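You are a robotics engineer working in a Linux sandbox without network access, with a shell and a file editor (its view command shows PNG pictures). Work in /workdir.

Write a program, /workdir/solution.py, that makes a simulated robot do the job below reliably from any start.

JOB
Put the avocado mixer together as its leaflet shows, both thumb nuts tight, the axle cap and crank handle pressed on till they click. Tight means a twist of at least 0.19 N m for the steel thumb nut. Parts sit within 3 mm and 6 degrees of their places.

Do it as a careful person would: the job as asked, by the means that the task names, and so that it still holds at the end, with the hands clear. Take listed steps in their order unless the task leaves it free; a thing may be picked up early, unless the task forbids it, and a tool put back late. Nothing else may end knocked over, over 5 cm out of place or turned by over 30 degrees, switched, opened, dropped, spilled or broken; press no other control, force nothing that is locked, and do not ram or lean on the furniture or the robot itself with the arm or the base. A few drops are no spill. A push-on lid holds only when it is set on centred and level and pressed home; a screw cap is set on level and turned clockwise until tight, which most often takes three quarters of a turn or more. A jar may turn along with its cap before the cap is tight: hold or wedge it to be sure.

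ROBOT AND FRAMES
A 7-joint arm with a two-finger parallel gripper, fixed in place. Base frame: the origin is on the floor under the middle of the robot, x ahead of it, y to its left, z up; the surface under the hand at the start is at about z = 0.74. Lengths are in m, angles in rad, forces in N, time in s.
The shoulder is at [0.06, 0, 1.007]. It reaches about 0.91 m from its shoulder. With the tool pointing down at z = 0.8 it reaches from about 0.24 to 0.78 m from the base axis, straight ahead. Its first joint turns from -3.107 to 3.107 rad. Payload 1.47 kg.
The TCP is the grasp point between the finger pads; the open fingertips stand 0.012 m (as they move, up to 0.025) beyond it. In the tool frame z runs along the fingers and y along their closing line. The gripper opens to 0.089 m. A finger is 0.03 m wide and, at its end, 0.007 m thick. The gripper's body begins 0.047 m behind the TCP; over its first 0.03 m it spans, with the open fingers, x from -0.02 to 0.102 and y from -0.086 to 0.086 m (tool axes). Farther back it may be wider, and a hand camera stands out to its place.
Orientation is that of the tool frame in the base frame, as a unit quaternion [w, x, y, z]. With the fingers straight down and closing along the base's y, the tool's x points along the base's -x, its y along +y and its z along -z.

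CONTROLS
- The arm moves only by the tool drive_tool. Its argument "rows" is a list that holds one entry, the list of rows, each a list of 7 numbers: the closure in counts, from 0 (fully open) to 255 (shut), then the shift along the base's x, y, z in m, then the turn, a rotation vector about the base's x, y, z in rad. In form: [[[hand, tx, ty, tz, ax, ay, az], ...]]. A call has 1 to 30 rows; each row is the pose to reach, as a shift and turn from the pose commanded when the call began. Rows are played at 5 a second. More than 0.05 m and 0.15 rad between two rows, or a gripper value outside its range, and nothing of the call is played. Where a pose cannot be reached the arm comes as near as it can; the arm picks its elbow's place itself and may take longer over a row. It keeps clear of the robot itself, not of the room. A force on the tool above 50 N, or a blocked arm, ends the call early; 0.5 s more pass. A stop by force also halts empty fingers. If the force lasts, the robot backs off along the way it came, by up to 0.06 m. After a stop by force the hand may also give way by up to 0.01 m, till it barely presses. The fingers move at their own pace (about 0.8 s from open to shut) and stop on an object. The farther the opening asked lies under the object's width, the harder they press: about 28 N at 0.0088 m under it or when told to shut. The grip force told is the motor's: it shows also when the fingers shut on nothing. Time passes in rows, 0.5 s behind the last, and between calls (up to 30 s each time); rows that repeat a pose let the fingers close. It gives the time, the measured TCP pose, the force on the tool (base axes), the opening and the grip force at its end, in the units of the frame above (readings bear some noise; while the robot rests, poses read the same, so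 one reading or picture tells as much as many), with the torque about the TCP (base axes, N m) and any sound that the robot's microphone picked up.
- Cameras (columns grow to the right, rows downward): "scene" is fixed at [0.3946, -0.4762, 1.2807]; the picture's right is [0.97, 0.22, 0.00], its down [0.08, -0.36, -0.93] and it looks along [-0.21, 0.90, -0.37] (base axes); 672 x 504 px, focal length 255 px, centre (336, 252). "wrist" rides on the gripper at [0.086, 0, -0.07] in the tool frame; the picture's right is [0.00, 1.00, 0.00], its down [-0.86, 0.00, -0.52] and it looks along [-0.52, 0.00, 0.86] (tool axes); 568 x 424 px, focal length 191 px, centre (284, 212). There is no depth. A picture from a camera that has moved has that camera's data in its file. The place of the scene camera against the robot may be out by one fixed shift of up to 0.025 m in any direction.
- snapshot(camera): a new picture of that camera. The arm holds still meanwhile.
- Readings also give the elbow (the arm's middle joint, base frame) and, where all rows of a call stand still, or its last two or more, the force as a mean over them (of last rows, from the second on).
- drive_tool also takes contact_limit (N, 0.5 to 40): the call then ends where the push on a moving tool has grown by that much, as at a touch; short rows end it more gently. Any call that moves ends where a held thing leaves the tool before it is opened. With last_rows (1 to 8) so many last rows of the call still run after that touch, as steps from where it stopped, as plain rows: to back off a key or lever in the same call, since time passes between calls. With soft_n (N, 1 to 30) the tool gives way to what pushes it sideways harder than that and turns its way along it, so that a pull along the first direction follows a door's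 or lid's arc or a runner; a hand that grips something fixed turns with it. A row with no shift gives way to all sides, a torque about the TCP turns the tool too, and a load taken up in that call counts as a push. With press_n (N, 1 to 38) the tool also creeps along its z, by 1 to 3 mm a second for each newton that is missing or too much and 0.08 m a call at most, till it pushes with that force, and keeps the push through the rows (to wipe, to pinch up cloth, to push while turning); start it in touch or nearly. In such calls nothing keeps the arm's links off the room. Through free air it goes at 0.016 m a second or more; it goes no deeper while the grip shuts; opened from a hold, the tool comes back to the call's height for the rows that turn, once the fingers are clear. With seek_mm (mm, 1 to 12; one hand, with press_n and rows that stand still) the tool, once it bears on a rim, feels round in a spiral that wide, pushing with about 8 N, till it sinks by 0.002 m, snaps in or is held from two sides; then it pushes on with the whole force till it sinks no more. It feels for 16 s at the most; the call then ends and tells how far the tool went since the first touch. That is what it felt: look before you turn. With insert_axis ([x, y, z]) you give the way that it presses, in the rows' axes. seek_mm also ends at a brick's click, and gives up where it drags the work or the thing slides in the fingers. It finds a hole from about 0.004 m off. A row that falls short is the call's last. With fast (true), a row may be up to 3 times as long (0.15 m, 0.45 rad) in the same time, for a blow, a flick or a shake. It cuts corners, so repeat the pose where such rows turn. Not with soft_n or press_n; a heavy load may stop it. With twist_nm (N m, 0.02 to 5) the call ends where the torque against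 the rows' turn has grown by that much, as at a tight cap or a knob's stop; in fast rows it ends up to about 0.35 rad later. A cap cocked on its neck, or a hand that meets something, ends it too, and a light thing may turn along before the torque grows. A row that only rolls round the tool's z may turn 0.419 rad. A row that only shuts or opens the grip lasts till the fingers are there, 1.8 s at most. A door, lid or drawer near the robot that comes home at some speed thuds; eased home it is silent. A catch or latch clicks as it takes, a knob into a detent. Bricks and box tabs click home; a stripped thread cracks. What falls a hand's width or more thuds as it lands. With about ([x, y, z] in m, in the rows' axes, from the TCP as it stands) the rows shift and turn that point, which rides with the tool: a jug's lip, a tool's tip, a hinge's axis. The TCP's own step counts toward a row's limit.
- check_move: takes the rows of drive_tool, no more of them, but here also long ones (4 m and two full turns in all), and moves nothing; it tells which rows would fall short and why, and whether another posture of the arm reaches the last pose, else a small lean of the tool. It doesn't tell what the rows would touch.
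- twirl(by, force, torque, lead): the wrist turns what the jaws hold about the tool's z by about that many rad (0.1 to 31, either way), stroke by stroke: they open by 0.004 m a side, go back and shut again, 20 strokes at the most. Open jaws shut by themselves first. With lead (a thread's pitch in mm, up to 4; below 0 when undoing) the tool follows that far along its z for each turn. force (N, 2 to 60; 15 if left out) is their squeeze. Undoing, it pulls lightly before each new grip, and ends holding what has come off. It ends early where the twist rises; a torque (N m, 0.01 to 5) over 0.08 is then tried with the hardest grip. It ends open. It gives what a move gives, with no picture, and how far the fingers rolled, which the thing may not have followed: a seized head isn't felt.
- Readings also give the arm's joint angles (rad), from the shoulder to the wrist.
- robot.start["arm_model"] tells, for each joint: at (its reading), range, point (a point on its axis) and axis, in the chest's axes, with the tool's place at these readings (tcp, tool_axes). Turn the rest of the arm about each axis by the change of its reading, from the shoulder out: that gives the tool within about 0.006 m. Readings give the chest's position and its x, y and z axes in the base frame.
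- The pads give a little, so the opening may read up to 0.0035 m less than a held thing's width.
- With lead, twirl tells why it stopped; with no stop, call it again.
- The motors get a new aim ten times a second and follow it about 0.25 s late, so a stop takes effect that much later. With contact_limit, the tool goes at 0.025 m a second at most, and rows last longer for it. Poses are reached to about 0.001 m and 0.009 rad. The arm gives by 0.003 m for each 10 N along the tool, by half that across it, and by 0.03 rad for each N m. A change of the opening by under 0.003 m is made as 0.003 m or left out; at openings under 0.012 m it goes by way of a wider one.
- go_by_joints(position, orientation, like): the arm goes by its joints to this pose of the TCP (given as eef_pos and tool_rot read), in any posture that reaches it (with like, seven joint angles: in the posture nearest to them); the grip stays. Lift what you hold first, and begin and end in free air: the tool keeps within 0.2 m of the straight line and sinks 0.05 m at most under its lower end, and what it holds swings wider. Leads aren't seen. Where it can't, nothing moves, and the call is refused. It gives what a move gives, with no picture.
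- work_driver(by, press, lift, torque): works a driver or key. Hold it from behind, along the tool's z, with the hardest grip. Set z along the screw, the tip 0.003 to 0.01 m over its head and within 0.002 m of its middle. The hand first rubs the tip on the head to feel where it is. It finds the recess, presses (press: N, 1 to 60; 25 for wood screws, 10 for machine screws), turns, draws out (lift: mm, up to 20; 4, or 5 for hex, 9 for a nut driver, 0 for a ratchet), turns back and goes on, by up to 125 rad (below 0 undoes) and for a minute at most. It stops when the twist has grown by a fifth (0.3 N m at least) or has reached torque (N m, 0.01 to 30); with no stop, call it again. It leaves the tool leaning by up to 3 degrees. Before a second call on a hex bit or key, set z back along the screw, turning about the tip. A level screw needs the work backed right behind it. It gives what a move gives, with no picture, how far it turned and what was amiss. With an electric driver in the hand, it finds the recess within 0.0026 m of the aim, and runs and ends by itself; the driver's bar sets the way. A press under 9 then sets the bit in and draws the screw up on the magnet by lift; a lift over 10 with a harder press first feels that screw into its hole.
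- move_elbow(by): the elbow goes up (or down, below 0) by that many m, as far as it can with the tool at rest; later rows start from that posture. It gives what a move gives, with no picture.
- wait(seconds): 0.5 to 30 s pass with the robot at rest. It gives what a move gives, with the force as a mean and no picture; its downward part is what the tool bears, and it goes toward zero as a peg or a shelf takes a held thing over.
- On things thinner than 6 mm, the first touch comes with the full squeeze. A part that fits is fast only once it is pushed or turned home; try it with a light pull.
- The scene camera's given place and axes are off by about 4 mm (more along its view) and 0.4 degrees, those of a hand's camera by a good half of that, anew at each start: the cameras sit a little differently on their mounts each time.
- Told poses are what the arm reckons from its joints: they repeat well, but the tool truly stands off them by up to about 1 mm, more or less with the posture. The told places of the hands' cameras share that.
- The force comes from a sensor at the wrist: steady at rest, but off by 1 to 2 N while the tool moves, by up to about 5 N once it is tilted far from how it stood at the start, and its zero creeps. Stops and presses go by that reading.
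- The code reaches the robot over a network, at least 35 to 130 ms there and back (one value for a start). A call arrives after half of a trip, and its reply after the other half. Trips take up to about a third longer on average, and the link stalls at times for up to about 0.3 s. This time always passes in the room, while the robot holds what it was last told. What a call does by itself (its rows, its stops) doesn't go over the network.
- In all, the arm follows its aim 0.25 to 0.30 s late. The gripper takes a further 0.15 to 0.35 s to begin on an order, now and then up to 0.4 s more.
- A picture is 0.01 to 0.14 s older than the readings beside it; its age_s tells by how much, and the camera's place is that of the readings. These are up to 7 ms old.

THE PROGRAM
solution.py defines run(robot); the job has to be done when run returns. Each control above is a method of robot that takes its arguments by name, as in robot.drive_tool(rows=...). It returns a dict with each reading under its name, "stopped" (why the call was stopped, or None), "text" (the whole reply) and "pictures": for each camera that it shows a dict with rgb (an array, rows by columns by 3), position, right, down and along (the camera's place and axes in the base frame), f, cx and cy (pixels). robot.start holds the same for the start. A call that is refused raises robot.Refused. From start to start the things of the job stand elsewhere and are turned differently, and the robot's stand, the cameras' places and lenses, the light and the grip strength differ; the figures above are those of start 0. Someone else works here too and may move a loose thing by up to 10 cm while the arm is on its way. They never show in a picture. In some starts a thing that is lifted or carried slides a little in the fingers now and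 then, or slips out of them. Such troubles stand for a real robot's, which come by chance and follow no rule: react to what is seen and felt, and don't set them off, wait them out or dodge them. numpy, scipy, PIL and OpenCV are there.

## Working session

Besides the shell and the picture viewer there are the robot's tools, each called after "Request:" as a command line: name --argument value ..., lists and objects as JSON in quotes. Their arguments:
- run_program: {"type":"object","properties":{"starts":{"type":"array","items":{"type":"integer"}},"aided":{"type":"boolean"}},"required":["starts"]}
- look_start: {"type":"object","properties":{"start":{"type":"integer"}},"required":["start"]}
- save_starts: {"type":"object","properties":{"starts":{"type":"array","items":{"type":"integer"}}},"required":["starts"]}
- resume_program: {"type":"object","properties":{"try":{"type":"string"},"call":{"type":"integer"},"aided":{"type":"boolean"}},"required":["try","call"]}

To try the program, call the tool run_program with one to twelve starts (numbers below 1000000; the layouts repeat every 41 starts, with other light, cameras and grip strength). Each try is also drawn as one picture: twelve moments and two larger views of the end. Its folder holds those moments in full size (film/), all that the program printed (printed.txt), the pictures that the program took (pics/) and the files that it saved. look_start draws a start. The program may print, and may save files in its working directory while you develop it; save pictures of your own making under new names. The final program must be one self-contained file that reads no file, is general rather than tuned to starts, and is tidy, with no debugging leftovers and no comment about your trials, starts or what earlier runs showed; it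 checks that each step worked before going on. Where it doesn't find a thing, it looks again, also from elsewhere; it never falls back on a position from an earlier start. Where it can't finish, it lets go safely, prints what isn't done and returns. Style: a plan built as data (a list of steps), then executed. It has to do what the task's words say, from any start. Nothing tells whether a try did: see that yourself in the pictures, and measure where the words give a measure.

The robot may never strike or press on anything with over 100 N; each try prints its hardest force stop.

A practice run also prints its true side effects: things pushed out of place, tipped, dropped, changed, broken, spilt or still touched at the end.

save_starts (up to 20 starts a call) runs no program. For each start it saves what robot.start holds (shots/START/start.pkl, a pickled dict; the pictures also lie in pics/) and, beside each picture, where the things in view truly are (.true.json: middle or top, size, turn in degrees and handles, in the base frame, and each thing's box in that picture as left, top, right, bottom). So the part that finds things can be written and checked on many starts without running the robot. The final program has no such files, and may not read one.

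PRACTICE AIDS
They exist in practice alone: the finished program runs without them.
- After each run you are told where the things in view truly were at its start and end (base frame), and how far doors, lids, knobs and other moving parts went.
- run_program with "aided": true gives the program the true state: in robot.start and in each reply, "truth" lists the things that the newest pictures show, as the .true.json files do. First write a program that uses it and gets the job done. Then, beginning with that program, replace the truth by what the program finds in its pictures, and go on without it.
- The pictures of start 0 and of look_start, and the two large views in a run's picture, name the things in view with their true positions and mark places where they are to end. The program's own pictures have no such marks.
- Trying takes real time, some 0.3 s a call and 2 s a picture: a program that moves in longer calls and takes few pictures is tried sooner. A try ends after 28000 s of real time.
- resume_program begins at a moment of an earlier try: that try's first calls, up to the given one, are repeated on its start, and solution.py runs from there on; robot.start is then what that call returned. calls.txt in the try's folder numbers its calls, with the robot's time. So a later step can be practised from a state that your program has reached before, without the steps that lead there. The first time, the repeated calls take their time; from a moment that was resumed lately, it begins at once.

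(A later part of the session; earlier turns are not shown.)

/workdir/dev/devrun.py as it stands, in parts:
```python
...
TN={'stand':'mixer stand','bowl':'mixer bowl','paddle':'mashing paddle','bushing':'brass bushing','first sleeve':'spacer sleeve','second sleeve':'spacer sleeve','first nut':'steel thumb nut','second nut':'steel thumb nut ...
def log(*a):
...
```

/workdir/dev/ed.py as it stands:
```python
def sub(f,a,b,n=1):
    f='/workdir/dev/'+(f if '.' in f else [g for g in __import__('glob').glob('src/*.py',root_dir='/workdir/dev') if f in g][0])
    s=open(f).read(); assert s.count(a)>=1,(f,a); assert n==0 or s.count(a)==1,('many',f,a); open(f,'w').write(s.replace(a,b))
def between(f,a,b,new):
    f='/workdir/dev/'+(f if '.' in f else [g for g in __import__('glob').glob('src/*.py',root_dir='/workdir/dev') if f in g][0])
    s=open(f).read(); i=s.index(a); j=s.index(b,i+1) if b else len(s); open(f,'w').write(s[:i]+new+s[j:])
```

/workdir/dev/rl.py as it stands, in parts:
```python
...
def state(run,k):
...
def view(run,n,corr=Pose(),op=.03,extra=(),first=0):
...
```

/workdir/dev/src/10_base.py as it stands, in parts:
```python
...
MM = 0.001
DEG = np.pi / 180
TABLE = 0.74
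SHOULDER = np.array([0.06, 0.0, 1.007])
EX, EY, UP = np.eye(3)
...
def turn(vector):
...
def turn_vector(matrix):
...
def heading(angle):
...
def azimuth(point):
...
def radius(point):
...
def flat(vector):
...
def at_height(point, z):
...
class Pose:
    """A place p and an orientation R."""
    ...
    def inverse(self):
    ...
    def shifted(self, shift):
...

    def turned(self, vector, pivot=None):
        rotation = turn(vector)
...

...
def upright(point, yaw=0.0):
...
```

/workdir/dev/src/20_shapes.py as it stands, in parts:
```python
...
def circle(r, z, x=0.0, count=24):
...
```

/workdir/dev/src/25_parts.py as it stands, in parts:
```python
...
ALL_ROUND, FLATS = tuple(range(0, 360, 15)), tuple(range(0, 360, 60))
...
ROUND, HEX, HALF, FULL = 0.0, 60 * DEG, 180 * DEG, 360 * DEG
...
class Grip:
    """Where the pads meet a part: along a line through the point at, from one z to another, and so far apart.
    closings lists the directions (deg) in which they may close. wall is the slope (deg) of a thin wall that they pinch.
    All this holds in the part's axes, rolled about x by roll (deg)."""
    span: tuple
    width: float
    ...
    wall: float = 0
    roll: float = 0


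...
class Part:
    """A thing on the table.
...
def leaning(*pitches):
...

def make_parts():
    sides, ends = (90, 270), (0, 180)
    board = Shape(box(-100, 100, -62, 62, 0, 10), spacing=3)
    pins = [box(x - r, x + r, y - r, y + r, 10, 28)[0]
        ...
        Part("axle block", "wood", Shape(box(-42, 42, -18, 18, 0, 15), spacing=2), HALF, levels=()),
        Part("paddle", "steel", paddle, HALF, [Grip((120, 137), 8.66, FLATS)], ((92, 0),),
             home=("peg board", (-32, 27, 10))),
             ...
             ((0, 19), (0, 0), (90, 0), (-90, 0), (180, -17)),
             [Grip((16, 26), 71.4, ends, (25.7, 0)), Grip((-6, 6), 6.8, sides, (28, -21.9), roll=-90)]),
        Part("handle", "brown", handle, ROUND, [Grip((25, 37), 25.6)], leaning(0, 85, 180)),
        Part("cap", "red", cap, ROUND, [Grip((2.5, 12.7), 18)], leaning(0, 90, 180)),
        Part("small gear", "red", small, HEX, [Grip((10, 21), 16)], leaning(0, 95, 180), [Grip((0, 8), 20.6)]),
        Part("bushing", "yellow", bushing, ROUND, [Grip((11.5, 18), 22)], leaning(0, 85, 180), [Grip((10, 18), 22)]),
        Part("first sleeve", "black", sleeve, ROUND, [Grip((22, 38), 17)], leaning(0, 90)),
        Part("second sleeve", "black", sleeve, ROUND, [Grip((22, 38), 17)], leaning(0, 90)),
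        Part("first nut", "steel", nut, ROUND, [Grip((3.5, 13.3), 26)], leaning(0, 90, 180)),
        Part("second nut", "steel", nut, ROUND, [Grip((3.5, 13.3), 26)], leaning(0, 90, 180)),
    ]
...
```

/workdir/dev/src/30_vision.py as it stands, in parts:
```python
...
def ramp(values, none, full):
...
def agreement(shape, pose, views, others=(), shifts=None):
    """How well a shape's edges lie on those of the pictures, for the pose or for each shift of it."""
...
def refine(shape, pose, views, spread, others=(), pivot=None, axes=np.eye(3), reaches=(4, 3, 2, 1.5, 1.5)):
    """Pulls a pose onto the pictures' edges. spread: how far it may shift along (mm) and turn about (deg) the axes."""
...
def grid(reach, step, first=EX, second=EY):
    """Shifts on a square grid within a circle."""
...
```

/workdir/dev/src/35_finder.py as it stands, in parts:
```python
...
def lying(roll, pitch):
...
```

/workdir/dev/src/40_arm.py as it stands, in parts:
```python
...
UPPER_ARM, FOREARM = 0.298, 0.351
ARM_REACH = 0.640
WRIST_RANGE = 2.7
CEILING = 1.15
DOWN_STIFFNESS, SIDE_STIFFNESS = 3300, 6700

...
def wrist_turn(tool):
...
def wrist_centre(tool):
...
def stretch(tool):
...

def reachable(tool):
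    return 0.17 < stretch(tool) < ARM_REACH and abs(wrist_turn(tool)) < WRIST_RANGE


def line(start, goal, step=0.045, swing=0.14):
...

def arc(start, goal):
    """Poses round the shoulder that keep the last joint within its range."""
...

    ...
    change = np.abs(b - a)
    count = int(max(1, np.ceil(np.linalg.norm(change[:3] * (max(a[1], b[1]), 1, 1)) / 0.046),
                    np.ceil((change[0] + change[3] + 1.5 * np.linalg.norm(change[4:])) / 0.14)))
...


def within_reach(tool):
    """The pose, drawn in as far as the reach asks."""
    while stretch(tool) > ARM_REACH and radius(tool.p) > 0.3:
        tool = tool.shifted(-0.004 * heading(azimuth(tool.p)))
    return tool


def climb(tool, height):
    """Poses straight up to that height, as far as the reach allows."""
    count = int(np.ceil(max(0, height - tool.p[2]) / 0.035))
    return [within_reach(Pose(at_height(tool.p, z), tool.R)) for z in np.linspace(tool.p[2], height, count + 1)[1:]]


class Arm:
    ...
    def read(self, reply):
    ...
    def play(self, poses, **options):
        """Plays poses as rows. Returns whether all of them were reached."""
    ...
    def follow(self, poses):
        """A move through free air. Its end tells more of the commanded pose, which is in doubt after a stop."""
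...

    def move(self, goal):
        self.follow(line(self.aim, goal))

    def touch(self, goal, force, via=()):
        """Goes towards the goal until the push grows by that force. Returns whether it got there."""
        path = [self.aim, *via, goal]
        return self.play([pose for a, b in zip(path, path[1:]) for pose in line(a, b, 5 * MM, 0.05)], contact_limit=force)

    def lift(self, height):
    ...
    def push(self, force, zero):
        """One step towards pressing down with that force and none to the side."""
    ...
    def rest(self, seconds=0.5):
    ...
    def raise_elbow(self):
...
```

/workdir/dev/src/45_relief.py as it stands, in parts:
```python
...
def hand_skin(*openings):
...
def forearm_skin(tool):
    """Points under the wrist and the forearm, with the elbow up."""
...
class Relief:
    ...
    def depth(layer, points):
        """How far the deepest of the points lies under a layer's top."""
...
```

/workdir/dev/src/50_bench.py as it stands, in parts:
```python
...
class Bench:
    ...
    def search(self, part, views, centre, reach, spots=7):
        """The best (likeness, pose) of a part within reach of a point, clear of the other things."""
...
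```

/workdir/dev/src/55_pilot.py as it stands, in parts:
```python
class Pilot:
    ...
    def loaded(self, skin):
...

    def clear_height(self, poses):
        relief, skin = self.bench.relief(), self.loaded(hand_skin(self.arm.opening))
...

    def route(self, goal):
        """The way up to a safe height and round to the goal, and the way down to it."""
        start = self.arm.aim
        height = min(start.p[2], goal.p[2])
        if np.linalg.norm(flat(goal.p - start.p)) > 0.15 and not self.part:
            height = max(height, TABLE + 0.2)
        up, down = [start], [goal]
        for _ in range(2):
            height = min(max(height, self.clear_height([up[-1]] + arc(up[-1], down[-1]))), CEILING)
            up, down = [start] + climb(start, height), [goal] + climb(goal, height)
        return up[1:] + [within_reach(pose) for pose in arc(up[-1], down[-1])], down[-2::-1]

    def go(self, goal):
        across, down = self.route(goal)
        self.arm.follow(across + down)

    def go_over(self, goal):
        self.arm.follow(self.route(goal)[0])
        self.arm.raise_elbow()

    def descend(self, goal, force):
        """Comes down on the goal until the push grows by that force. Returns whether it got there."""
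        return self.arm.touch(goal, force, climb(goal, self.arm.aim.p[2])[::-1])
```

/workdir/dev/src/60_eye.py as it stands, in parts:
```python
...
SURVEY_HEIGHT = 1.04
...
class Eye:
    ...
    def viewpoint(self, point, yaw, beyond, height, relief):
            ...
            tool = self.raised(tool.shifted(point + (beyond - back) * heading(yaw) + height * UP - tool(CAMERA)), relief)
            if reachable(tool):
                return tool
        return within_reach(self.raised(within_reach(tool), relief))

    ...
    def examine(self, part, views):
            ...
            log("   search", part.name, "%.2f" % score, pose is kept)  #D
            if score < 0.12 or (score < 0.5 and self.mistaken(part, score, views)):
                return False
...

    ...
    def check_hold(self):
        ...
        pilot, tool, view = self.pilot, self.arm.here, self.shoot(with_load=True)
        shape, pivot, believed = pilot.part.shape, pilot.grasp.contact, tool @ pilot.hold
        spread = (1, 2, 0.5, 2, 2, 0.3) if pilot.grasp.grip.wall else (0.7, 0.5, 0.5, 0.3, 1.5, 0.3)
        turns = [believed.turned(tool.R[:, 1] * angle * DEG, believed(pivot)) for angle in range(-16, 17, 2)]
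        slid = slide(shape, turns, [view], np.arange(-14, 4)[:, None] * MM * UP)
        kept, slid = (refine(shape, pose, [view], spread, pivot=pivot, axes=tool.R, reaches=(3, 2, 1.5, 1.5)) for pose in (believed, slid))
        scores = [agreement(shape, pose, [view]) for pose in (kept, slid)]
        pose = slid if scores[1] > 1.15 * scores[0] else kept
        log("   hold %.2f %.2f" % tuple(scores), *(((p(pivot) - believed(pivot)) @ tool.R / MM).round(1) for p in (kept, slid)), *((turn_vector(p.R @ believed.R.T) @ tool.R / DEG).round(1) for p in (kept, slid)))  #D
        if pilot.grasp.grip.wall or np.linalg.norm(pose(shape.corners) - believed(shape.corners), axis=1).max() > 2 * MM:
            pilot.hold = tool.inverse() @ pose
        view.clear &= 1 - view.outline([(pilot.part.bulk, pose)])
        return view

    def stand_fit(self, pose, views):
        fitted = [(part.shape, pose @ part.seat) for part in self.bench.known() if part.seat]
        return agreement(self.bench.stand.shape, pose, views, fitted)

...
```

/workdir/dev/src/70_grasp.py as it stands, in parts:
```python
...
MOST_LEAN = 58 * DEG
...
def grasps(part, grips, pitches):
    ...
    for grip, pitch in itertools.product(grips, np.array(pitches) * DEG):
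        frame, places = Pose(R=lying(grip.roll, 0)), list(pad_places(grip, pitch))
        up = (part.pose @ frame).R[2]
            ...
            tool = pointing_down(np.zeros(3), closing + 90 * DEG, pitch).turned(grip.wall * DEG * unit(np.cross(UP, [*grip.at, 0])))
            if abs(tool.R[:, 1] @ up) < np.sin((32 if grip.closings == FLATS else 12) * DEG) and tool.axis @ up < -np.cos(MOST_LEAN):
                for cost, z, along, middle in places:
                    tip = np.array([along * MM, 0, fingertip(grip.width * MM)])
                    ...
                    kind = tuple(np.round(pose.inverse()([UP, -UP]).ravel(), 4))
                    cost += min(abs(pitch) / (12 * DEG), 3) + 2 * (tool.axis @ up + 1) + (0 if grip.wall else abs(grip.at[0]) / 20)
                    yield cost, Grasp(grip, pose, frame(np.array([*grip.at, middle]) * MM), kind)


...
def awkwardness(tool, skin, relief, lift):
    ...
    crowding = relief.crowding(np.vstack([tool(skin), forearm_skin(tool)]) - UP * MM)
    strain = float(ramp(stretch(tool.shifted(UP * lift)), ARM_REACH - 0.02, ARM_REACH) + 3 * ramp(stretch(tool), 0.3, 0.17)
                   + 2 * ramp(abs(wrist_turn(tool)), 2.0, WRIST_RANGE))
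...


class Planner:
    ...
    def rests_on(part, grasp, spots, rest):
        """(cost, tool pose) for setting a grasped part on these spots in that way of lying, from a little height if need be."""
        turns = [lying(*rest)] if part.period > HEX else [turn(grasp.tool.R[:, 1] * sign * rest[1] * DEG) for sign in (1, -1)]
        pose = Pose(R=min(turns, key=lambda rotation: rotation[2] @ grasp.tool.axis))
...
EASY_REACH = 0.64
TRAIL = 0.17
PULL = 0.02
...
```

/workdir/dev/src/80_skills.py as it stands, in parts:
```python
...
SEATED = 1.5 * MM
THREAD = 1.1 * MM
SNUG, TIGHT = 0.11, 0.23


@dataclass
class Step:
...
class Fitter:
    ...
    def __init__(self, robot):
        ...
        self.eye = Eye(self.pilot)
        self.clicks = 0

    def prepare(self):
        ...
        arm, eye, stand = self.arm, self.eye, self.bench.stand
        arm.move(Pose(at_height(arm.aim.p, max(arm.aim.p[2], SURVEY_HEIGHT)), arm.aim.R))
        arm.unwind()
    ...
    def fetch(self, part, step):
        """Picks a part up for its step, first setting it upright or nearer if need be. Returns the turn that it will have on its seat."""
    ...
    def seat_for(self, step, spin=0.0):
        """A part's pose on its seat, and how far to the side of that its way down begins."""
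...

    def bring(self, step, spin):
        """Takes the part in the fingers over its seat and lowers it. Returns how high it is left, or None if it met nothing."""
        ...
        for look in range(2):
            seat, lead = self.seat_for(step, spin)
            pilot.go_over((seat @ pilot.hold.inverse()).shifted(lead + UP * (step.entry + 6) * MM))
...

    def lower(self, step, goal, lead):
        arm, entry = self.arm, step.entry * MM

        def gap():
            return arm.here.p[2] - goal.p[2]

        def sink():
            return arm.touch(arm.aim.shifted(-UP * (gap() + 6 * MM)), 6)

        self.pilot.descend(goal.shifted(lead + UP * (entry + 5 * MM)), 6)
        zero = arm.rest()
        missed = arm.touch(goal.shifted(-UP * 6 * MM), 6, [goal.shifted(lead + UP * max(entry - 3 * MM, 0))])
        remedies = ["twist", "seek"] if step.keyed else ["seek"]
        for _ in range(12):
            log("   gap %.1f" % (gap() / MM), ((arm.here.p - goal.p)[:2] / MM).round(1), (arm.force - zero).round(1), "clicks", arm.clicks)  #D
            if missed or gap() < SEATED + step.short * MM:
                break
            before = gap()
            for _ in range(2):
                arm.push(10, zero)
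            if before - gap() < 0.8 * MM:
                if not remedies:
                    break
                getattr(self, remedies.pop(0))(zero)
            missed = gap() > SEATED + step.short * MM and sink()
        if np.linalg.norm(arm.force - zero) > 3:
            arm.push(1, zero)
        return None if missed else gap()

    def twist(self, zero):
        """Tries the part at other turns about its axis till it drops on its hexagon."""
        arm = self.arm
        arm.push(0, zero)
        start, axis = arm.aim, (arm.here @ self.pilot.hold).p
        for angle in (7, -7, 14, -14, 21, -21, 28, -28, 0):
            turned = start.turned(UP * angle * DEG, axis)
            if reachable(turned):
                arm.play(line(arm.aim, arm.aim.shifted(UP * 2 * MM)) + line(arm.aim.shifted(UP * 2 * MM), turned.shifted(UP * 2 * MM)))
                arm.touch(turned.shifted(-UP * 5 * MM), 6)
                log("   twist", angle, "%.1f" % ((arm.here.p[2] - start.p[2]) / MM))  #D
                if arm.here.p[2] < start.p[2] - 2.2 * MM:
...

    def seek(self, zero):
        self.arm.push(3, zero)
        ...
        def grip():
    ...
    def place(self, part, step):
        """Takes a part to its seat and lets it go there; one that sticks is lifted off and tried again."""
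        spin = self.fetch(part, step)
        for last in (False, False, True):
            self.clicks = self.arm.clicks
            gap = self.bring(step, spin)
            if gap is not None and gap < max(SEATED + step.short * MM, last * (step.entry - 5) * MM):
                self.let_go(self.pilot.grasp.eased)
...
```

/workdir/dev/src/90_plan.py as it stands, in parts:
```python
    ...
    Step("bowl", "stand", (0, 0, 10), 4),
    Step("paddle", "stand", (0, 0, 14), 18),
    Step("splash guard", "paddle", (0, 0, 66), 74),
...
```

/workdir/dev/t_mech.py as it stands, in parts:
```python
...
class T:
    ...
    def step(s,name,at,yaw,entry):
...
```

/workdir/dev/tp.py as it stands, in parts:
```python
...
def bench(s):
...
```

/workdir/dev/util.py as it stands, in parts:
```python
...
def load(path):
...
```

```bash
cd /workdir/runs; sed -n 38,100p 022_start1/log.txt | grep -v "can row 1$" | cut -c1-170; sed -n 170,192p 022_start1/calls.txt | tr '\n' ';'
```

```text
== 0 bowl call 107 t=250 cpu=51
   search bowl 0.54 True
   located c111 p29 [0.461 0.562 0.778] r 0.69 fit 0.66 ERR [-0.4 -0.1  0. ] tilt 0/0
   plan bowl 7 0.1 pitch 0 4.5 [-47.   27.1  64.5] roll 1 -62
   there? 0.72 of 0.72, fit 0.66 [-0.8  0.   0. ]
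   picked w 4.8 [-0.3  0.  -0.5] [0.4 0.6 0.2]
   hold 0.26 0.65 [ 0.7 -0.8 -0. ] [ 0.1 -0.1  5.6] [ 0.1  0.7 -0.1] [ 0.6  0.5 -0. ]
   in hand c118 p31 ERR [-1.  -0.1  0.2] tilt 1/0
   stand stayed? 0.52 of 0.59
   gap -0.4 [0.6 0.9] [-0.1 -0.3  1.1] clicks 0
   stand jump 0.3 fit 0.56
   seated? 0.69 0.69 [ 1.  -0.1  0.1] [ 1.  -0.1  0.2] tilt 1.0
   seat c128 p33 ERR [-0.4 -0.7  0. ] tilt 0/0 stand ERR [-0.4  0.3  0. ] tilt 0/0 dyaw 0.4
== 1 paddle call 128 t=296 cpu=52
   located c132 p35 [0.29  0.442 0.82 ] r 0.50 fit 0.59 ERR [-0.6  0.1 -0. ] tilt 0/0 dyaw 0.0
   plan paddle 7 0.0 pitch 0 8.66 [  0.    0.  128.5] roll -17 0
   there? 0.50 of 0.50, fit 0.59 [0.  0.8 0. ]
   picked w 8.4 [0.1 0.  0.2] [ 0.3  0.6 -0.4]
   hold 0.33 0.37 [ 0.8 -0.   0.6] [-0.1 -0.3  5.9] [-0.   1.1 -0. ] [-0.1 -0.3 -0.1]
   in hand c139 p37 ERR [2.2 1.4 5.6] tilt 1/0 dyaw 0.2
   stand stayed? 0.57 of 0.56
   gap 27.4 [0.2 0.2] [-0.  -0.2 -0.1] clicks 0
     >> 146 the tool went since the first touch [-0.0005, -0.0004, -0.0013]
   seek 
   gap 26.2 [-1.  -0.3] [ 0.  -0.4 -0.1] clicks 0
   stand jump 0.1 fit 0.57
   hold 0.25 0.37 [-0.8 -0.2 -0.3] [-0.  -0.2  5.9] [0.2 0.3 0. ] [ 0.1 -4.1 -0.1]
   in hand c158 p40 ERR [-1.4 -1.6 -1.8] tilt 4/2 dyaw -0.4
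   stand stayed? 0.56 of 0.57
   gap -1.9 [0.4 0.8] [-0.5 -0.3  5.3] clicks 0
   stand jump 0.2 fit 0.58
   hold 0.35 0.39 [-0.2 -0.1 -0.2] [-0.  -0.1 -3.1] [ 0.  -0.6  0. ] [-0.   0.1  0.2]
   in hand c169 p43 ERR [ 0.5  0.8 -1.9] tilt 0/1 dyaw 0.4
   stand stayed? 0.56 of 0.58
   gap -1.9 [0.7 0.5] [-0.3 -0.5  4.8] clicks 0
   stand jump 0.1 fit 0.58
  TROUBLE it does not go on
     >> 190 stopped in row 11: the held thing left the tool; the commanded pose is now the measured one
  TROUBLE it slipped out of the fingers
   search paddle 0.08 False
   not at paddle [0.451 0.251 0.748] 1
   search paddle 0.05 False
   not at paddle [0.525 0.125 0.748] 2
   search paddle 0.14 True
   not at paddle [0.954 0.143 0.748] 3
   search paddle 0.09 True
   not at paddle [0.826 0.312 0.748] 4
   search paddle 0.11 True
   not at paddle [0.879 0.243 0.748] 5
   search paddle 0.12 True
170 383.4 s drive_tool;171 384.5 s wait;172 386.6 s drive_tool;173 388.3 s drive_tool;174 390.3 s drive_tool;175 392.9 s drive_tool;176 393.0 s snapshot;177 396.3 s drive_tool;178 396.5 s snapshot;179 398.3 s drive_tool;180 400.3 s drive_tool;181 403.0 s drive_tool;182 404.0 s move_elbow;183 404.2 s snapshot;184 407.4 s drive_tool;185 408.4 s move_elbow;186 408.5 s snapshot;187 410.9 s drive_tool;188 411.9 s move_elbow;189 412.1 s snapshot;190 415.3 s drive_tool;191 416.9 s wait;192 418.6 s drive_tool;
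```

View /workdir/runs/022_start1/film.png

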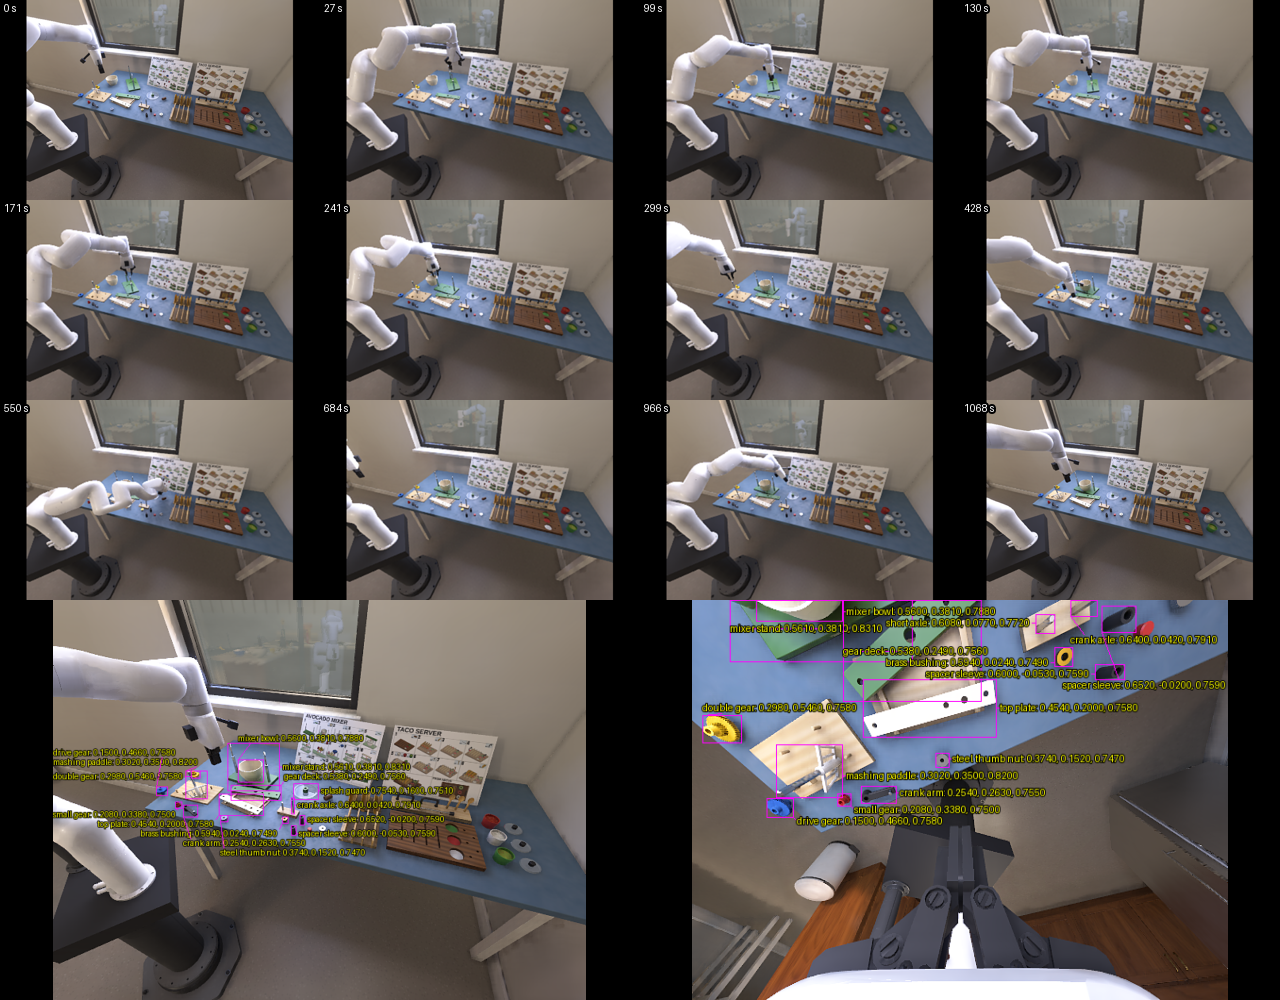

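```bash
cd /workdir/runs; for d in 019_start* 020_start0 021_start0 022_start*; do echo "## $d: $(grep -c picked $d/log.txt) picks; last $(grep '^==' $d/log.txt | tail -1)"; awk '/^==/{p=$3" "$4} /in hand/{ if (match($0,/ERR \[[^]]*\]/)) e=substr($0,RSTART,RLENGTH); else e=""; split(h,a," "); if (a[3]>1.08*a[2]) print "   ",p,h,e} /hold /{h=$0} /left the tool/{print "   ",p,$0}' $d/log.txt | tr -s ' ' | cut -c1-170; done
```

```text
## 019_start0: 18 picks; last == 16 handle call 665 t=1079 cpu=54
 bowl call hold 0.62 0.75 [0.1 0.3 0.4] [-0.2 -0. 1.5] [-0.1 -0.4 0. ] [-0.4 -0. -0. ] ERR [ 0.1 -0.6 -1.1]
## 019_start1: 5 picks; last == 3 gear deck call 156 t=333 cpu=43
## 019_start2: 2 picks; last == 1 paddle call 54 t=119 cpu=29
 bowl call hold 0.42 0.47 [-0.3 -0.3 0.1] [ 0.3 -0.1 -2.7] [ 0.2 -2.1 -0. ] [ 0.1 -1. -0. ] ERR [-1.6 2. -0.3]
 paddle call >> 64 stopped in row 5: the held thing left the tool; the commanded pose is now the measured one
## 019_start6: 18 picks; last == 16 handle call 630 t=1060 cpu=56
 bowl call hold 0.27 0.67 [0.9 0.6 0.1] [ 0.3 -0.1 8. ] [-0.2 0.4 0.1] [-0.9 -0.4 0. ] ERR [-0.6 -0.1 0.5]
 small gear hold 0.31 0.42 [-0.3 0.1 -0.2] [ 0.1 -0. 2.2] [ 0. 1.2 -0. ] [ 0. 0.8 -0. ] ERR [-0.6 -0.1 0.2]
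## 020_start0: 0 picks; last == 15 crank arm call 625 t=1016 cpu=2
## 021_start0: 3 picks; last == 16 handle call 647 t=1053 cpu=3
## 022_start1: 2 picks; last == 1 paddle call 128 t=296 cpu=52
 bowl call hold 0.26 0.65 [ 0.7 -0.8 -0. ] [ 0.1 -0.1 5.6] [ 0.1 0.7 -0.1] [ 0.6 0.5 -0. ] ERR [-1. -0.1 0.2]
 paddle call hold 0.33 0.37 [ 0.8 -0. 0.6] [-0.1 -0.3 5.9] [-0. 1.1 -0. ] [-0.1 -0.3 -0.1] ERR [2.2 1.4 5.6]
 paddle call hold 0.25 0.37 [-0.8 -0.2 -0.3] [-0. -0.2 5.9] [0.2 0.3 0. ] [ 0.1 -4.1 -0.1] ERR [-1.4 -1.6 -1.8]
 paddle call hold 0.35 0.39 [-0.2 -0.1 -0.2] [-0. -0.1 -3.1] [ 0. -0.6 0. ] [-0. 0.1 0.2] ERR [ 0.5 0.8 -1.9]
 paddle call >> 190 stopped in row 11: the held thing left the tool; the commanded pose is now the measured one
## 022_start10: 3 picks; last == 3 gear deck call 107 t=218 cpu=38
 paddle call hold 0.47 0.55 [1.2 0.7 0.7] [-1. 0.8 6.9] [-0.2 0.8 -0.1] [-0.2 -0.1 -0.1] ERR [-0.3 0.5 -1.2]
## 022_start2: 9 picks; last == 8 double gear call 218 t=403 cpu=44
 bowl call hold 0.42 0.47 [-0.3 -0.9 -0.2] [-0. -0. -1.9] [-0.4 -1.1 -0. ] [ 0. -1.1 -0. ] ERR [-2.4 1.2 0.3]
 crank axle hold 0.38 0.43 [ 0. -0.5 0.1] [ 0. -0.5 3.1] [ 0.2 -0.4 -0. ] [ 0.2 -1.7 -0. ] ERR [ 1.2 -0.9 0.4]
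 double gear >> 230 stopped in row 10: the held thing left the tool; the commanded pose is now the measured one
## 022_start3: 9 picks; last == 9 drive gear call 250 t=468 cpu=47
## 022_start4: 0 picks; last 
## 022_start5: 22 picks; last == 17 cap call 720 t=1300 cpu=79
 gear deck hold 0.26 0.67 [-0.6 0.4 0.5] [-0.3 -0. 6.3] [-0. 0.9 -0.3] [0. 0. 0.2] ERR [-1.2 0.9 -0.8]
 crank axle hold 0.37 0.42 [-0.2 -0.7 -0.1] [-0.3 -0.8 4.9] [ 0.2 0.7 -0. ] [ 0.1 -1. 0. ] ERR [-0.3 -0.6 0.4]
 drive gear hold 0.27 0.38 [ 0.9 -0.2 0.2] [ 0.3 -0.2 5.1] [0. 0.8 0. ] [-0. 2.5 0. ] ERR [-0.7 1.5 -0.1]
 top plate >> 381 stopped in row 6: the held thing left the tool; the commanded pose is now the measured one
## 022_start7: 16 picks; last == 16 handle call 584 t=981 cpu=61
## 022_start8: 3 picks; last == 3 gear deck call 106 t=223 cpu=36
```

```bash
cd /workdir/runs; cat > /tmp/q.py <<'E'
import glob,re,collections
D=collections.defaultdict(list)
for f in glob.glob('/workdir/runs/02[0-2]*/log.txt')+glob.glob('/workdir/runs/019*/log.txt'):
    L=[l.strip() for l in open(f) if not l.strip().startswith('>>')]
    for a,b in zip(L,L[1:]):
        m=re.match(r'search (.*) ([\d.]+) (True|False)',a)
        if m and b.startswith('located'):
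            e=re.search(r'ERR \[([^\]]*)\]',b); err=max(abs(float(x)) for x in e.group(1).split()) if e else 0
            D[m.group(1)].append((float(m.group(2)),float(b.split('fit ')[1][:4]),err))
for k,v in D.items(): print(k,' '.join('%.2f/%.2f%s'%(a,b,'!' if e>4 else '') for a,b,e in sorted(v)))
E
python /tmp/q.py; sed -n 118,150p 022_start2/log.txt | grep -v "can row 1$" | cut -c1-150
```

```text
bowl 0.54/0.66 0.61/0.75 0.62/0.69 0.66/0.73 0.68/0.82 0.70/0.77 0.71/0.76
splash guard 0.44/0.78 0.48/0.73 0.48/0.79 0.53/0.74 0.56/0.72 0.56/0.75
gear deck 0.50/0.63 0.51/0.61 0.52/0.60 0.52/0.64 0.53/0.58 0.53/0.65 0.54/0.61 0.56/0.63 0.57/0.62
bushing 0.59/0.72 0.60/0.73 0.65/0.76 0.65/0.77
small gear 0.55/0.66 0.55/0.66 0.60/0.69 0.62/0.72
double gear 0.13/0.27! 0.13/0.32! 0.14/0.32! 0.39/0.52 0.40/0.53 0.48/0.55 0.50/0.56
drive gear 0.47/0.53 0.50/0.54
first sleeve 0.54/0.65 0.55/0.65
second sleeve 0.48/0.62 0.50/0.62
top plate 0.58/0.84 0.62/0.82 0.65/0.83
first nut 0.67/0.75 0.67/0.75
second nut 0.66/0.75! 0.76/0.83
crank arm 0.32/0.51 0.42/0.57! 0.45/0.55 0.53/0.59
handle 0.50/0.57 0.55/0.62 0.57/0.64 0.57/0.65 0.57/0.65 0.58/0.65 0.59/0.63
cap 0.64/0.67
== 8 double gear call 218 t=403 cpu=44
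   search double gear 0.50 False
   located c223 p65 [0.132 0.422 0.758] r 0.43 fit 0.56 ERR [0.6 0.6 0.3] tilt 0/0
   plan double gear 7 2.6 pitch 0 16 [ 0.  0. 32.] roll -5 45
   there? 0.52 of 0.52, fit 0.56 [0.  0.8 0. ]
   picked w 15.6 [ 0.1  0.  -0.1] [-0.1 -0.4  0.3]
     >> 230 heard thud
     >> 230 stopped in row 10: the held thing left the tool; the commanded pose is now the measured one
     >> 231 heard thud
  TROUBLE it slipped out of the fingers
   search double gear 0.00 False
   not at double gear [0.132 0.421 0.758] 3
   search double gear 0.11 True
   not at double gear [0.817 0.033 0.76 ] 4
   search double gear 0.07 True
   not at double gear [0.782 0.063 0.763] 5
   search double gear 0.12 False
   not at double gear [0.839 0.119 0.764] 6
   search double gear 0.10 True
   not at double gear [ 0.859 -0.008  0.757] 7
   search double gear 0.08 False
   not at double gear [0.776 0.068 0.758] 8
  TROUBLE it is nowhere to be seen
   search double gear 0.13 False
   not at double gear [0.839 0.125 0.76 ] 3
```

```bash
cd /workdir/dev; cat tf.py | head -40; cat > /tmp/q.py <<'E'
from rl import *
import re
exec(open('devrun.py').read().split('def log')[0].split("DEV={")[1].split('\n',1)[1])
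def shots(run):
    f=open(f'/workdir/runs/{run}/shots.pkl','rb'); out={}
    while True:
        try: p,c,t=pickle.load(f); out[p]=t
        except EOFError: return out
P=make_parts()
for run in ['022_start%d'%s for s in (1,2,3,5,7,8,10)]:
    S=shots(run); part=None; B,corr,_=state(run,0)
    for l in open(f'/workdir/runs/{run}/log.txt'):
        if l.startswith('=='): part=' '.join(l.split()[2:-4])
        if 'picked w' in l: w=float(l.split()[2])*MM
        m=re.search(r'in hand c\d+ p(\d+)',l)
        if m and part in('paddle','crank axle','short axle','first sleeve','handle'):
            n=int(m.group(1)); tr=[t for t in S[n] if t['name']==TN.get(part,part)]
            if not tr: continue
            v=view(run,n,corr,w); t=min(tr,key=lambda t:np.linalg.norm(v.tool.p-t['centre'])); sh=P[part].shape
            pose=upright(np.array(t['centre'])-UP*sh.height/2,t['yaw']*DEG)
            lat=grid(1.5*MM,.5*MM); dz=np.arange(-10,11,2)
            sc=[agreement(sh,pose.shifted(UP*z*MM),[v],(),lat).max() for z in dz]
            print(run[9:],part,n,' '.join('%2.0f'%(100*s) for s in sc), '| tilt',t.get('tilt'))
E
python - < /tmp/q.py
```

```text
from util import *
import glob,cv2,sys,time
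exec(''.join(open(f).read() for f in sorted(glob.glob('src/*.py'))))
from dimfit import overlay
def log(*a): print(*a)
MOUNT=Pose((.086,0,-.07),Rotation.from_matrix(np.array([[0,1,0],[-.857,0,-.515],[-.515,0,.857]]).T).as_matrix())
def views(run,op=.0888,pick=None):
    V=[]
    for f in sorted(glob.glob(f'../runs/{run}/pics/*wrist.png'))[pick or slice(None)]:
        p=load(f[:-4]); t=View(p).told@MOUNT.inverse(); V.append(View(p,Pose(),[(hand_shape(op),t)]))
    return V
TN={'stand':'mixer stand','bowl':'mixer bowl','paddle':'mashing paddle','bushing':'brass bushing','first sleeve':'spacer sleeve','second sleeve':'spacer sleeve','first nut':'steel thumb nut','second nut':'steel thumb nut','cap':'axle cap','handle':'crank handle'}
def centre(part,pose):
    c=pose(part.shape.corners); return (c.min(0)+c.max(0))/2
if __name__=='__main__':
  for s in map(int,sys.argv[1:]):
    T=pickle.load(open(f'../runs/009_start{s}/truth.pkl','rb')); V=views(f'009_start{s}'); P=make_parts()
    W=Chart(SHOULDER,1,.004); free=(W.shares(V,'table',[TABLE])[0]>.5).astype(np.uint8); free=cv2.morphologyEx(free,cv2.MORPH_OPEN,disc(2)); dist=cv2.distanceTransform(1-free,cv2.DIST_L2,3)*W.step
    allowed=lambda p:W.read(dist,p)<.07
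    for part in P.values():
        if 'second' in part.name or part.home: continue
        t0=time.time()
        G=matches(part,V,SHOULDER+.45*heading(55*DEG),.6,allowed,[],[TABLE+l*MM for l in part.levels]); G.sort(key=lambda g:-g[0]*g[1])
        tr=[np.array(t['centre']) for t in T if t['name']==TN.get(part.name,part.name)]
        if part.name=='stand':
            c,po=calibrate(part.shape,G[0][2],best_views(V,G[0][2].p,5))
            for v in V: v.pose=v.told@c
        print(s,part.name.ljust(13),'%.1fs'%(time.time()-t0),' '.join('%02.0f/%02.0f%s'%(100*a,100*b,'*%d'%(po.tilt/DEG) if any(np.linalg.norm((centre(part,po)-c)[:2])<.012 for c in tr) else '') for a,b,po in G[:7]),'' if tr else 'no truth')
1 paddle 37 25 23 27 34 37 39 37 33 29 29 32 | tilt 0
1 paddle 40 20 19 21 28 31 33 33 32 31 31 32 | tilt 2
1 paddle 43 22 26 32 35 36 38 38 33 27 26 28 | tilt 1
2 paddle 25 34 41 49 50 53 53 50 45 38 41 41 | tilt 0
2 short axle 49 34 32 42 41 44 44 41 35 34 33 42 | tilt 0
2 crank axle 55 31 31 31 42 40 39 37 32 32 33 33 | tilt 0
3 paddle 25 31 28 39 49 52 52 49 46 43 37 41 | tilt 0
3 short axle 52 33 33 42 45 48 50 49 46 36 37 37 | tilt 0
3 crank axle 58 34 34 36 43 44 43 42 40 37 36 37 | tilt 0
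5 paddle 31 45 48 52 53 56 57 55 49 44 40 32 | tilt 0
5 short axle 59 26 25 36 36 47 47 40 36 37 42 43 | tilt 0
5 crank axle 65 31 32 34 39 38 36 37 33 33 35 34 | tilt 0
5 first sleeve 89 18 24 25 36 50 50 36 35 24 28 30 | tilt 0
7 paddle 25 26 25 33 43 48 50 47 44 41 33 38 | tilt 1
7 short axle 52 29 30 32 38 49 54 58 55 38 37 36 | tilt 0
7 crank axle 58 35 35 36 42 46 45 42 43 42 41 40 | tilt 0
7 first sleeve 82 21 23 24 32 52 52 39 39 31 26 21 | tilt 0
8 paddle 25 27 34 46 51 51 50 47 41 34 38 38 | tilt 0
10 paddle 25 38 48 52 55 57 55 51 48 40 41 44 | tilt 0
10 paddle 28 35 45 52 54 56 56 55 50 45 36 38 | tilt 0
```

```bash
cd /workdir/dev; cat > /tmp/e.py <<'E'
from ed import *
# inner reach
sub('arm',"ARM_REACH = 0.640\n","ARM_NEAR, ARM_REACH = 0.16, 0.64\n")
sub('arm',"DOWN_STIFFNESS, SIDE_STIFFNESS = 3300, 6700","DOWN_STIFFNESS, SIDE_STIFFNESS = 2400, 6700")
sub('arm','''def reachable(tool):
    return 0.17 < stretch(tool) < ARM_REACH and abs(wrist_turn(tool)) < WRIST_RANGE
''','''def standoff(tool):
    """How far the wrist stands out from the robot's body."""
    return (wrist_centre(tool) - SHOULDER) @ heading(azimuth(tool.p))


def reachable(tool):
    return standoff(tool) > ARM_NEAR and stretch(tool) < ARM_REACH and abs(wrist_turn(tool)) < WRIST_RANGE
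''')
sub('arm','''def arc(start, goal):''','''def through(poses, *limits):
    """Rows on straight lines from the first pose through the others."""
    return [row for a, b in zip(poses, poses[1:]) for row in line(a, b, *limits)]


def arc(start, goal):''')
sub('arm',"/ 0.046),","/ 0.044),")
sub('arm','''    """The pose, drawn in as far as the reach asks."""
    while stretch(tool) > ARM_REACH and radius(tool.p) > 0.3:
        tool = tool.shifted(-0.004 * heading(azimuth(tool.p)))
''','''    """The pose, pushed out or drawn in as far as the reach asks."""
    outward = heading(azimuth(tool.p))
    tool = tool.shifted(max(0, ARM_NEAR - standoff(tool)) * outward)
    while stretch(tool) > ARM_REACH and radius(tool.p) > 0.3:
        tool = tool.shifted(-0.004 * outward)
''')
sub('arm','''        path = [self.aim, *via, goal]
        return self.play([pose for a, b in zip(path, path[1:]) for pose in line(a, b, 5 * MM, 0.05)], contact_limit=force)
''','''        return self.play(through([self.aim, *via, goal], 5 * MM, 0.05), contact_limit=force)
''')
sub('arm','''    def move(self, goal):
        self.follow(line(self.aim, goal))
''','''    def move(self, *poses):
        self.follow(through([self.aim, *poses]))
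''')
sub('eye','''            if reachable(tool):
                return tool
        return within_reach''','''            if stretch(tool) < ARM_REACH:
                break
        return within_reach''')
sub('grasp',"3 * ramp(stretch(tool), 0.3, 0.17)","2 * ramp(standoff(tool), 0.24, ARM_NEAR)")
# low routes
between('pilot','    def clear_height','    def descend','''    def route(self, goal):
        """The way round to a clear height over the goal, rising no higher and no sooner than the things between ask."""
        start, relief, skin = self.arm.aim, self.bench.relief(), self.loaded(hand_skin(self.arm.opening))
        track = [start, *arc(start, goal)]
        heights = np.array([pose.p[2] for pose in track])
        if self.part:
            heights[1:-1] = heights.min()
        elif np.linalg.norm(flat(goal.p - start.p)) > 0.15:
            heights = heights.clip(TABLE + 0.2)

        def poses():
            return [within_reach(Pose(at_height(pose.p, z), pose.R)) for pose, z in zip(track, heights)]

        for _ in range(2):
            clear = [pose.p[2] + relief.depth(relief.wide, np.vstack([pose(skin), forearm_skin(pose)])) + 12 * MM for pose in poses()]
            heights = np.max([heights, clear, clear[:1] + clear[:-1], clear[1:] + clear[-1:]], 0).clip(None, CEILING)
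            heights = np.minimum(np.maximum.accumulate(heights), np.maximum.accumulate(heights[::-1])[::-1])
        return climb(start, heights[0]) + poses()[1:]

    def go(self, goal):
        way = self.route(goal)
        self.arm.move(*way, *drop(goal, way[-1].p[2]))

    def go_over(self, goal):
        self.arm.move(*self.route(goal))
        self.arm.raise_elbow()

''')
sub('pilot',"climb(goal, self.arm.aim.p[2])[::-1])","climb(goal, self.arm.aim.p[2])[-2::-1])")
sub('pilot',"*drop(goal, way[-1].p[2]))","*([goal] + climb(goal, way[-1].p[2]))[-2::-1])")
# check_hold
between('eye','        shape, pivot, believed = pilot','        view.clear &=','''        shape, pivot, believed = pilot.part.shape, pilot.grasp.contact, tool @ pilot.hold

        def fit(option):
            return agreement(shape, option, [view], shifts=grid(1.5 * MM, 0.75 * MM)).max()

        kept = max(fit(believed.shifted(UP * rise * MM)) for rise in (-1, 0, 1))
        slid = [believed.shifted(UP * rise * MM) for rise in (*range(-15, -2), 3, 4, 5)]
        turned = [believed.turned(tool.R[:, 1] * sign * angle * DEG, believed(pivot)).shifted(UP * rise * MM)
                  for sign in (1, -1) for angle in (3, 4.5, 6, 8, 10, 13, 16, 20) for rise in (0, -6)]
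        options = [(1.1 * kept, believed)] + [(fit(pose), pose) for pose in slid] + [(fit(pose) / 1.08, pose) for pose in turned]
        score, pose = max(options, key=lambda option: option[0])
        if pilot.grasp.grip.wall:
            pose = refine(shape, pose, [view], (1, 2, 0.5, 2, 2, 0.3), pivot=pivot, axes=tool.R, reaches=(3, 2, 1.5, 1.5))
        log("   hold %.2f %.2f" % (kept, score if score > 1.1 * kept else max(option[0] for option in options[1:])), ((pose(pivot) - believed(pivot)) @ tool.R / MM).round(1), (turn_vector(pose.R @ believed.R.T) @ tool.R / DEG).round(1))  #D
        pilot.hold = tool.inverse() @ pose
''')
sub('eye',"score, pose = max(options, key=lambda option: option[0])","pose = max(options, key=lambda option: option[0])[1]")
sub('eye',"(kept, score if score > 1.1 * kept else max(option[0] for option in options[1:]))","(kept, max(option[0] for option in options[1:]))")
sub('eye',"if score < 0.12 or (score < 0.5","if score < 0.2 or (score < 0.5")
# grips
sub('parts','''    All this holds in the part's axes, rolled about x by roll (deg)."""''','''    All this holds in the part's axes, turned by the (roll, pitch) in deg of frame."""''')
sub('parts',"    roll: float = 0\n","    frame: tuple = (0, 0)\n")
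sub('parts',"(28, -21.9), roll=-90)","(28, -21.9), frame=(-90, 0))")
sub('parts','''def make_parts():
    sides, ends = (90, 270), (0, 180)
''','''def by_ends(length):
    """The grip on the two ends of a round part that lies on its side."""
    return Grip((-4, 8), length, (0, 180), (length / 2, 0), frame=(0, -90))


def make_parts():
    sides, ends = (90, 270), (0, 180)
''')
sub('parts',"leaning(0, 85, 180)),\n        Part(\"cap\"","leaning(0, 85, 180), [by_ends(40)]),\n        Part(\"cap\"")
sub('parts',"18)], leaning(0, 90, 180)),","18)], leaning(0, 90, 180), [by_ends(15.4)]),")
sub('parts',"[Grip((0, 8), 20.6)]","[Grip((0, 8), 20.6), by_ends(21)]")
sub('parts',"[Grip((10, 18), 22)]","[Grip((10, 18), 22), by_ends(18)]")
sub('parts',"17)], leaning(0, 90)),","17)], leaning(0, 90), [by_ends(38)]),",0)
sub('parts',"26)], leaning(0, 90, 180)),","26)], leaning(0, 90, 180), [by_ends(13.3)]),",0)
sub('parts',"FLATS)], ((92, 0),),","FLATS)], ((92, 0), (0, 0)),")
sub('grasp',"Pose(R=lying(grip.roll, 0))","Pose(R=lying(*grip.frame))")
sub('grasp','''            if abs(tool.R[:, 1] @ up) < np.sin((32 if grip.closings == FLATS else 12) * DEG) and tool.axis @ up < -np.cos(MOST_LEAN):
''','''            skew = abs(tool.R[:, 1] @ up)
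            if skew < np.sin(32 * DEG) and tool.axis @ up < -np.cos(MOST_LEAN):
''')
sub('grasp',"+ 2 * (tool.axis @ up + 1) + (0 if grip.wall else abs(grip.at[0]) / 20)","+ 2 * (tool.axis @ up + 1) + (0 if grip.wall else 10 * skew + abs(grip.at[0]) / 20)")
sub('grasp',"turns = [lying(*rest)] if part.period > HEX else [turn(grasp.tool.R[:, 1] * sign * rest[1] * DEG) for sign in (1, -1)]",
 """turns = [turn(grasp.tool.R[:, 1] * sign * rest[1] * DEG) for sign in (1, -1)]
        if part.period > HEX or any(grasp.grip.frame):
            turns = [lying(*rest)]""")
sub('grasp',"TRAIL = 0.17","TRAIL = 0.21")
# lowering
between('skills','    def lower(self','    def seek(self','''    def lower(self, step, goal, lead):
        arm, entry, enough = self.arm, step.entry * MM, SEATED + step.short * MM

        def gap():
            return arm.here.p[2] - goal.p[2]

        def misses(end, via=()):
            return arm.touch(at_end(end), 6, via) and (arm.force - zero)[2] < 2.5

        def at_end(pose):
            return Pose(at_height(pose.p, goal.p[2] - 9 * MM), pose.R)

        self.pilot.descend(goal.shifted(lead + UP * (entry + 5 * MM)), 6)
        zero = arm.rest()
        missed = misses(goal, [goal.shifted(lead + UP * max(entry - 3 * MM, 0))])
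        remedies = [TWISTS] * step.keyed + [HOPS, None]
        for _ in range(12):
            log("   gap %.1f" % (gap() / MM), ((arm.here.p - goal.p)[:2] / MM).round(1), (arm.force - zero).round(1), "clicks", arm.clicks)  #D
            if missed or gap() < enough:
                break
            before = gap()
            for _ in range(2):
                arm.push(10, zero)
            if before - gap() < 0.8 * MM:
                if not remedies:
                    break
                self.probe(remedies.pop(0), zero)
            missed = gap() > enough and misses(arm.aim)
        if np.linalg.norm(arm.force - zero) > 3:
            arm.push(1, zero)
        return None if missed else gap()

    def probe(self, offsets, zero):
        """Sets the part down anew at these (turn, shift) offsets till it drops in. Without any, the arm feels round by itself."""
        arm = self.arm
        if not offsets:
            return self.seek(zero)
        arm.push(0, zero)
        start, axis = arm.aim, (arm.here @ self.pilot.hold).p
        for angle, shift in offsets:
            tried = start.turned(UP * angle, axis).shifted(shift)
            if reachable(tried):
                arm.play(through([arm.aim, Pose(at_height(arm.aim.p, start.p[2] + 2 * MM), arm.aim.R), tried.shifted(UP * 2 * MM)]))
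                arm.touch(tried.shifted(-UP * 8 * MM), 6)
                log("   twist", round(angle / DEG), (shift[:2] / MM).round(1), "%.1f" % ((arm.here.p[2] - start.p[2]) / MM))  #D
                if arm.here.p[2] < start.p[2] - 2.5 * MM:
                    return

''')
sub('skills','''        def misses(end, via=()):
            return arm.touch(at_end(end), 6, via) and (arm.force - zero)[2] < 2.5

        def at_end(pose):
            return Pose(at_height(pose.p, goal.p[2] - 9 * MM), pose.R)
''','''        def misses(pose, via=()):
            return arm.touch(pose.at(goal.p[2] - 9 * MM), 6, via) and (arm.force - zero)[2] < 2.5
''')
sub('skills',"Pose(at_height(arm.aim.p, start.p[2] + 2 * MM), arm.aim.R)","arm.aim.at(start.p[2] + 2 * MM)")
sub('skills',"Pose(at_height(arm.aim.p, max(arm.aim.p[2], SURVEY_HEIGHT)), arm.aim.R)","arm.aim.at(max(arm.aim.p[2], SURVEY_HEIGHT))")
sub('arm',"Pose(at_height(tool.p, z), tool.R)","tool.at(z)")
sub('pilot',"Pose(at_height(pose.p, z), pose.R)","pose.at(z)")
sub('base','''    def turned(self, vector''','''    def at(self, z):
        return Pose(at_height(self.p, z), self.R)

    def turned(self, vector''')
sub('skills',"SNUG, TIGHT = 0.11, 0.23\n","""SNUG, TIGHT = 0.11, 0.23
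TWISTS = [(angle * DEG, np.zeros(3)) for angle in (7, -7, 14, -14, 21, -21, 28, -28, 0)]
HOPS = [(0, shift) for shift in (*circle(1.4, 0, count=6), *circle(2.8, 0, count=10), np.zeros(3))]
""")
sub('skills',"        self.clicks = 0\n","        self.clicks = self.spin = 0\n")
sub('skills','''        spin = self.fetch(part, step)
''','''        if self.pilot.part is not part:
            self.spin = self.fetch(part, step)
''')
sub('skills',"gap = self.bring(step, spin)","gap = self.bring(step)")
sub('skills',"def bring(self, step, spin):","def bring(self, step):")
sub('skills',"self.seat_for(step, spin)","self.seat_for(step, self.spin)")
sub('skills',"last * (step.entry - 5) * MM","last * (step.entry - 3) * MM")
sub('plan','(0, 0, 14), 18)','(0, 0, 14), 22)')
E
python - < /tmp/e.py; sed -n 1,60p tp.py; grep -n "def descend" -A4 src/55_pilot.py
```

```text
from tf import *
def log(*a): print(*a)
def bench(s):
    B=Bench(); P,B.top,B.ground,B.bare,B.searched=pickle.load(open(f'/tmp/bench{s}.pkl','rb'))
    for n,(p,R) in P.items(): B.parts[n].pose=Pose(p,R)
    return B
if __name__=='__main__':
  for s in map(int,sys.argv[1:]):
    B=bench(s); st=B.stand; t0=time.time(); print('=====',s,'over',overreach(st.pose))
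    pulls=plan_pulls(B) if overreach(st.pose)>.015 else []
    for side,a in pulls:
        t=pulling_pose(B,side,PULL*heading(a)); st.pose=trailed(st.pose,side,PULL*heading(a)); print((side,round(a/DEG),t and round(180-t.tilt/DEG)),end=' ')
    print('->',overreach(st.pose),'%.1fs'%(time.time()-t0))
    if abs(wrap(st.pose.yaw - azimuth(st.pose.p) + 150 * DEG)) > 90 * DEG: st.pose = st.pose.turned(UP * HALF)
    F=Fitter.__new__(Fitter); F.bench=B; F.planner=PL=Planner(B)
    for step in PLAN:
        part=B.parts[step.part]; t0=time.time(); seat=F.seat_for(step)[0]
        for k in range(4):
            plan=PL.to_seat(part,seat,step.entry*MM,MILD if (k<1 or part.pose.tilt>.4) and not part.home else STEEP)
            if plan: break
            d=PL.to_table(part)
            if not d: print('   NO WAY',part.name,radius(part.middle),part.pose.tilt/DEG); break
            part.pose=d[1]@d[0].tool.inverse(); print('      restaged at r %.2f z %.1f tilt %.0f'%(radius(part.middle),(part.pose(part.shape.corners)[:,2].min()-TABLE)/MM,part.pose.tilt/DEG))
        part.pose=seat; part.seat=st.pose.inverse()@seat
        if step.finish=='screw_on': r=PL.to_screw(part); print('      stroke',r and (round(r[1]/DEG),round(180-r[0].tilt/DEG)))
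        elif step.finish: r=PL.to_press(part.top+UP*.005,.0135 if step.finish=='press_in' else 0); print('      press',r and round(180-r.tilt/DEG))
        if time.time()-t0>2: print('      %.1fs'%(time.time()-t0))
45:    def descend(self, goal, force):
46-        """Comes down on the goal until the push grows by that force. Returns whether it got there."""
47-        return self.arm.touch(goal, force, climb(goal, self.arm.aim.p[2])[-2::-1])
```

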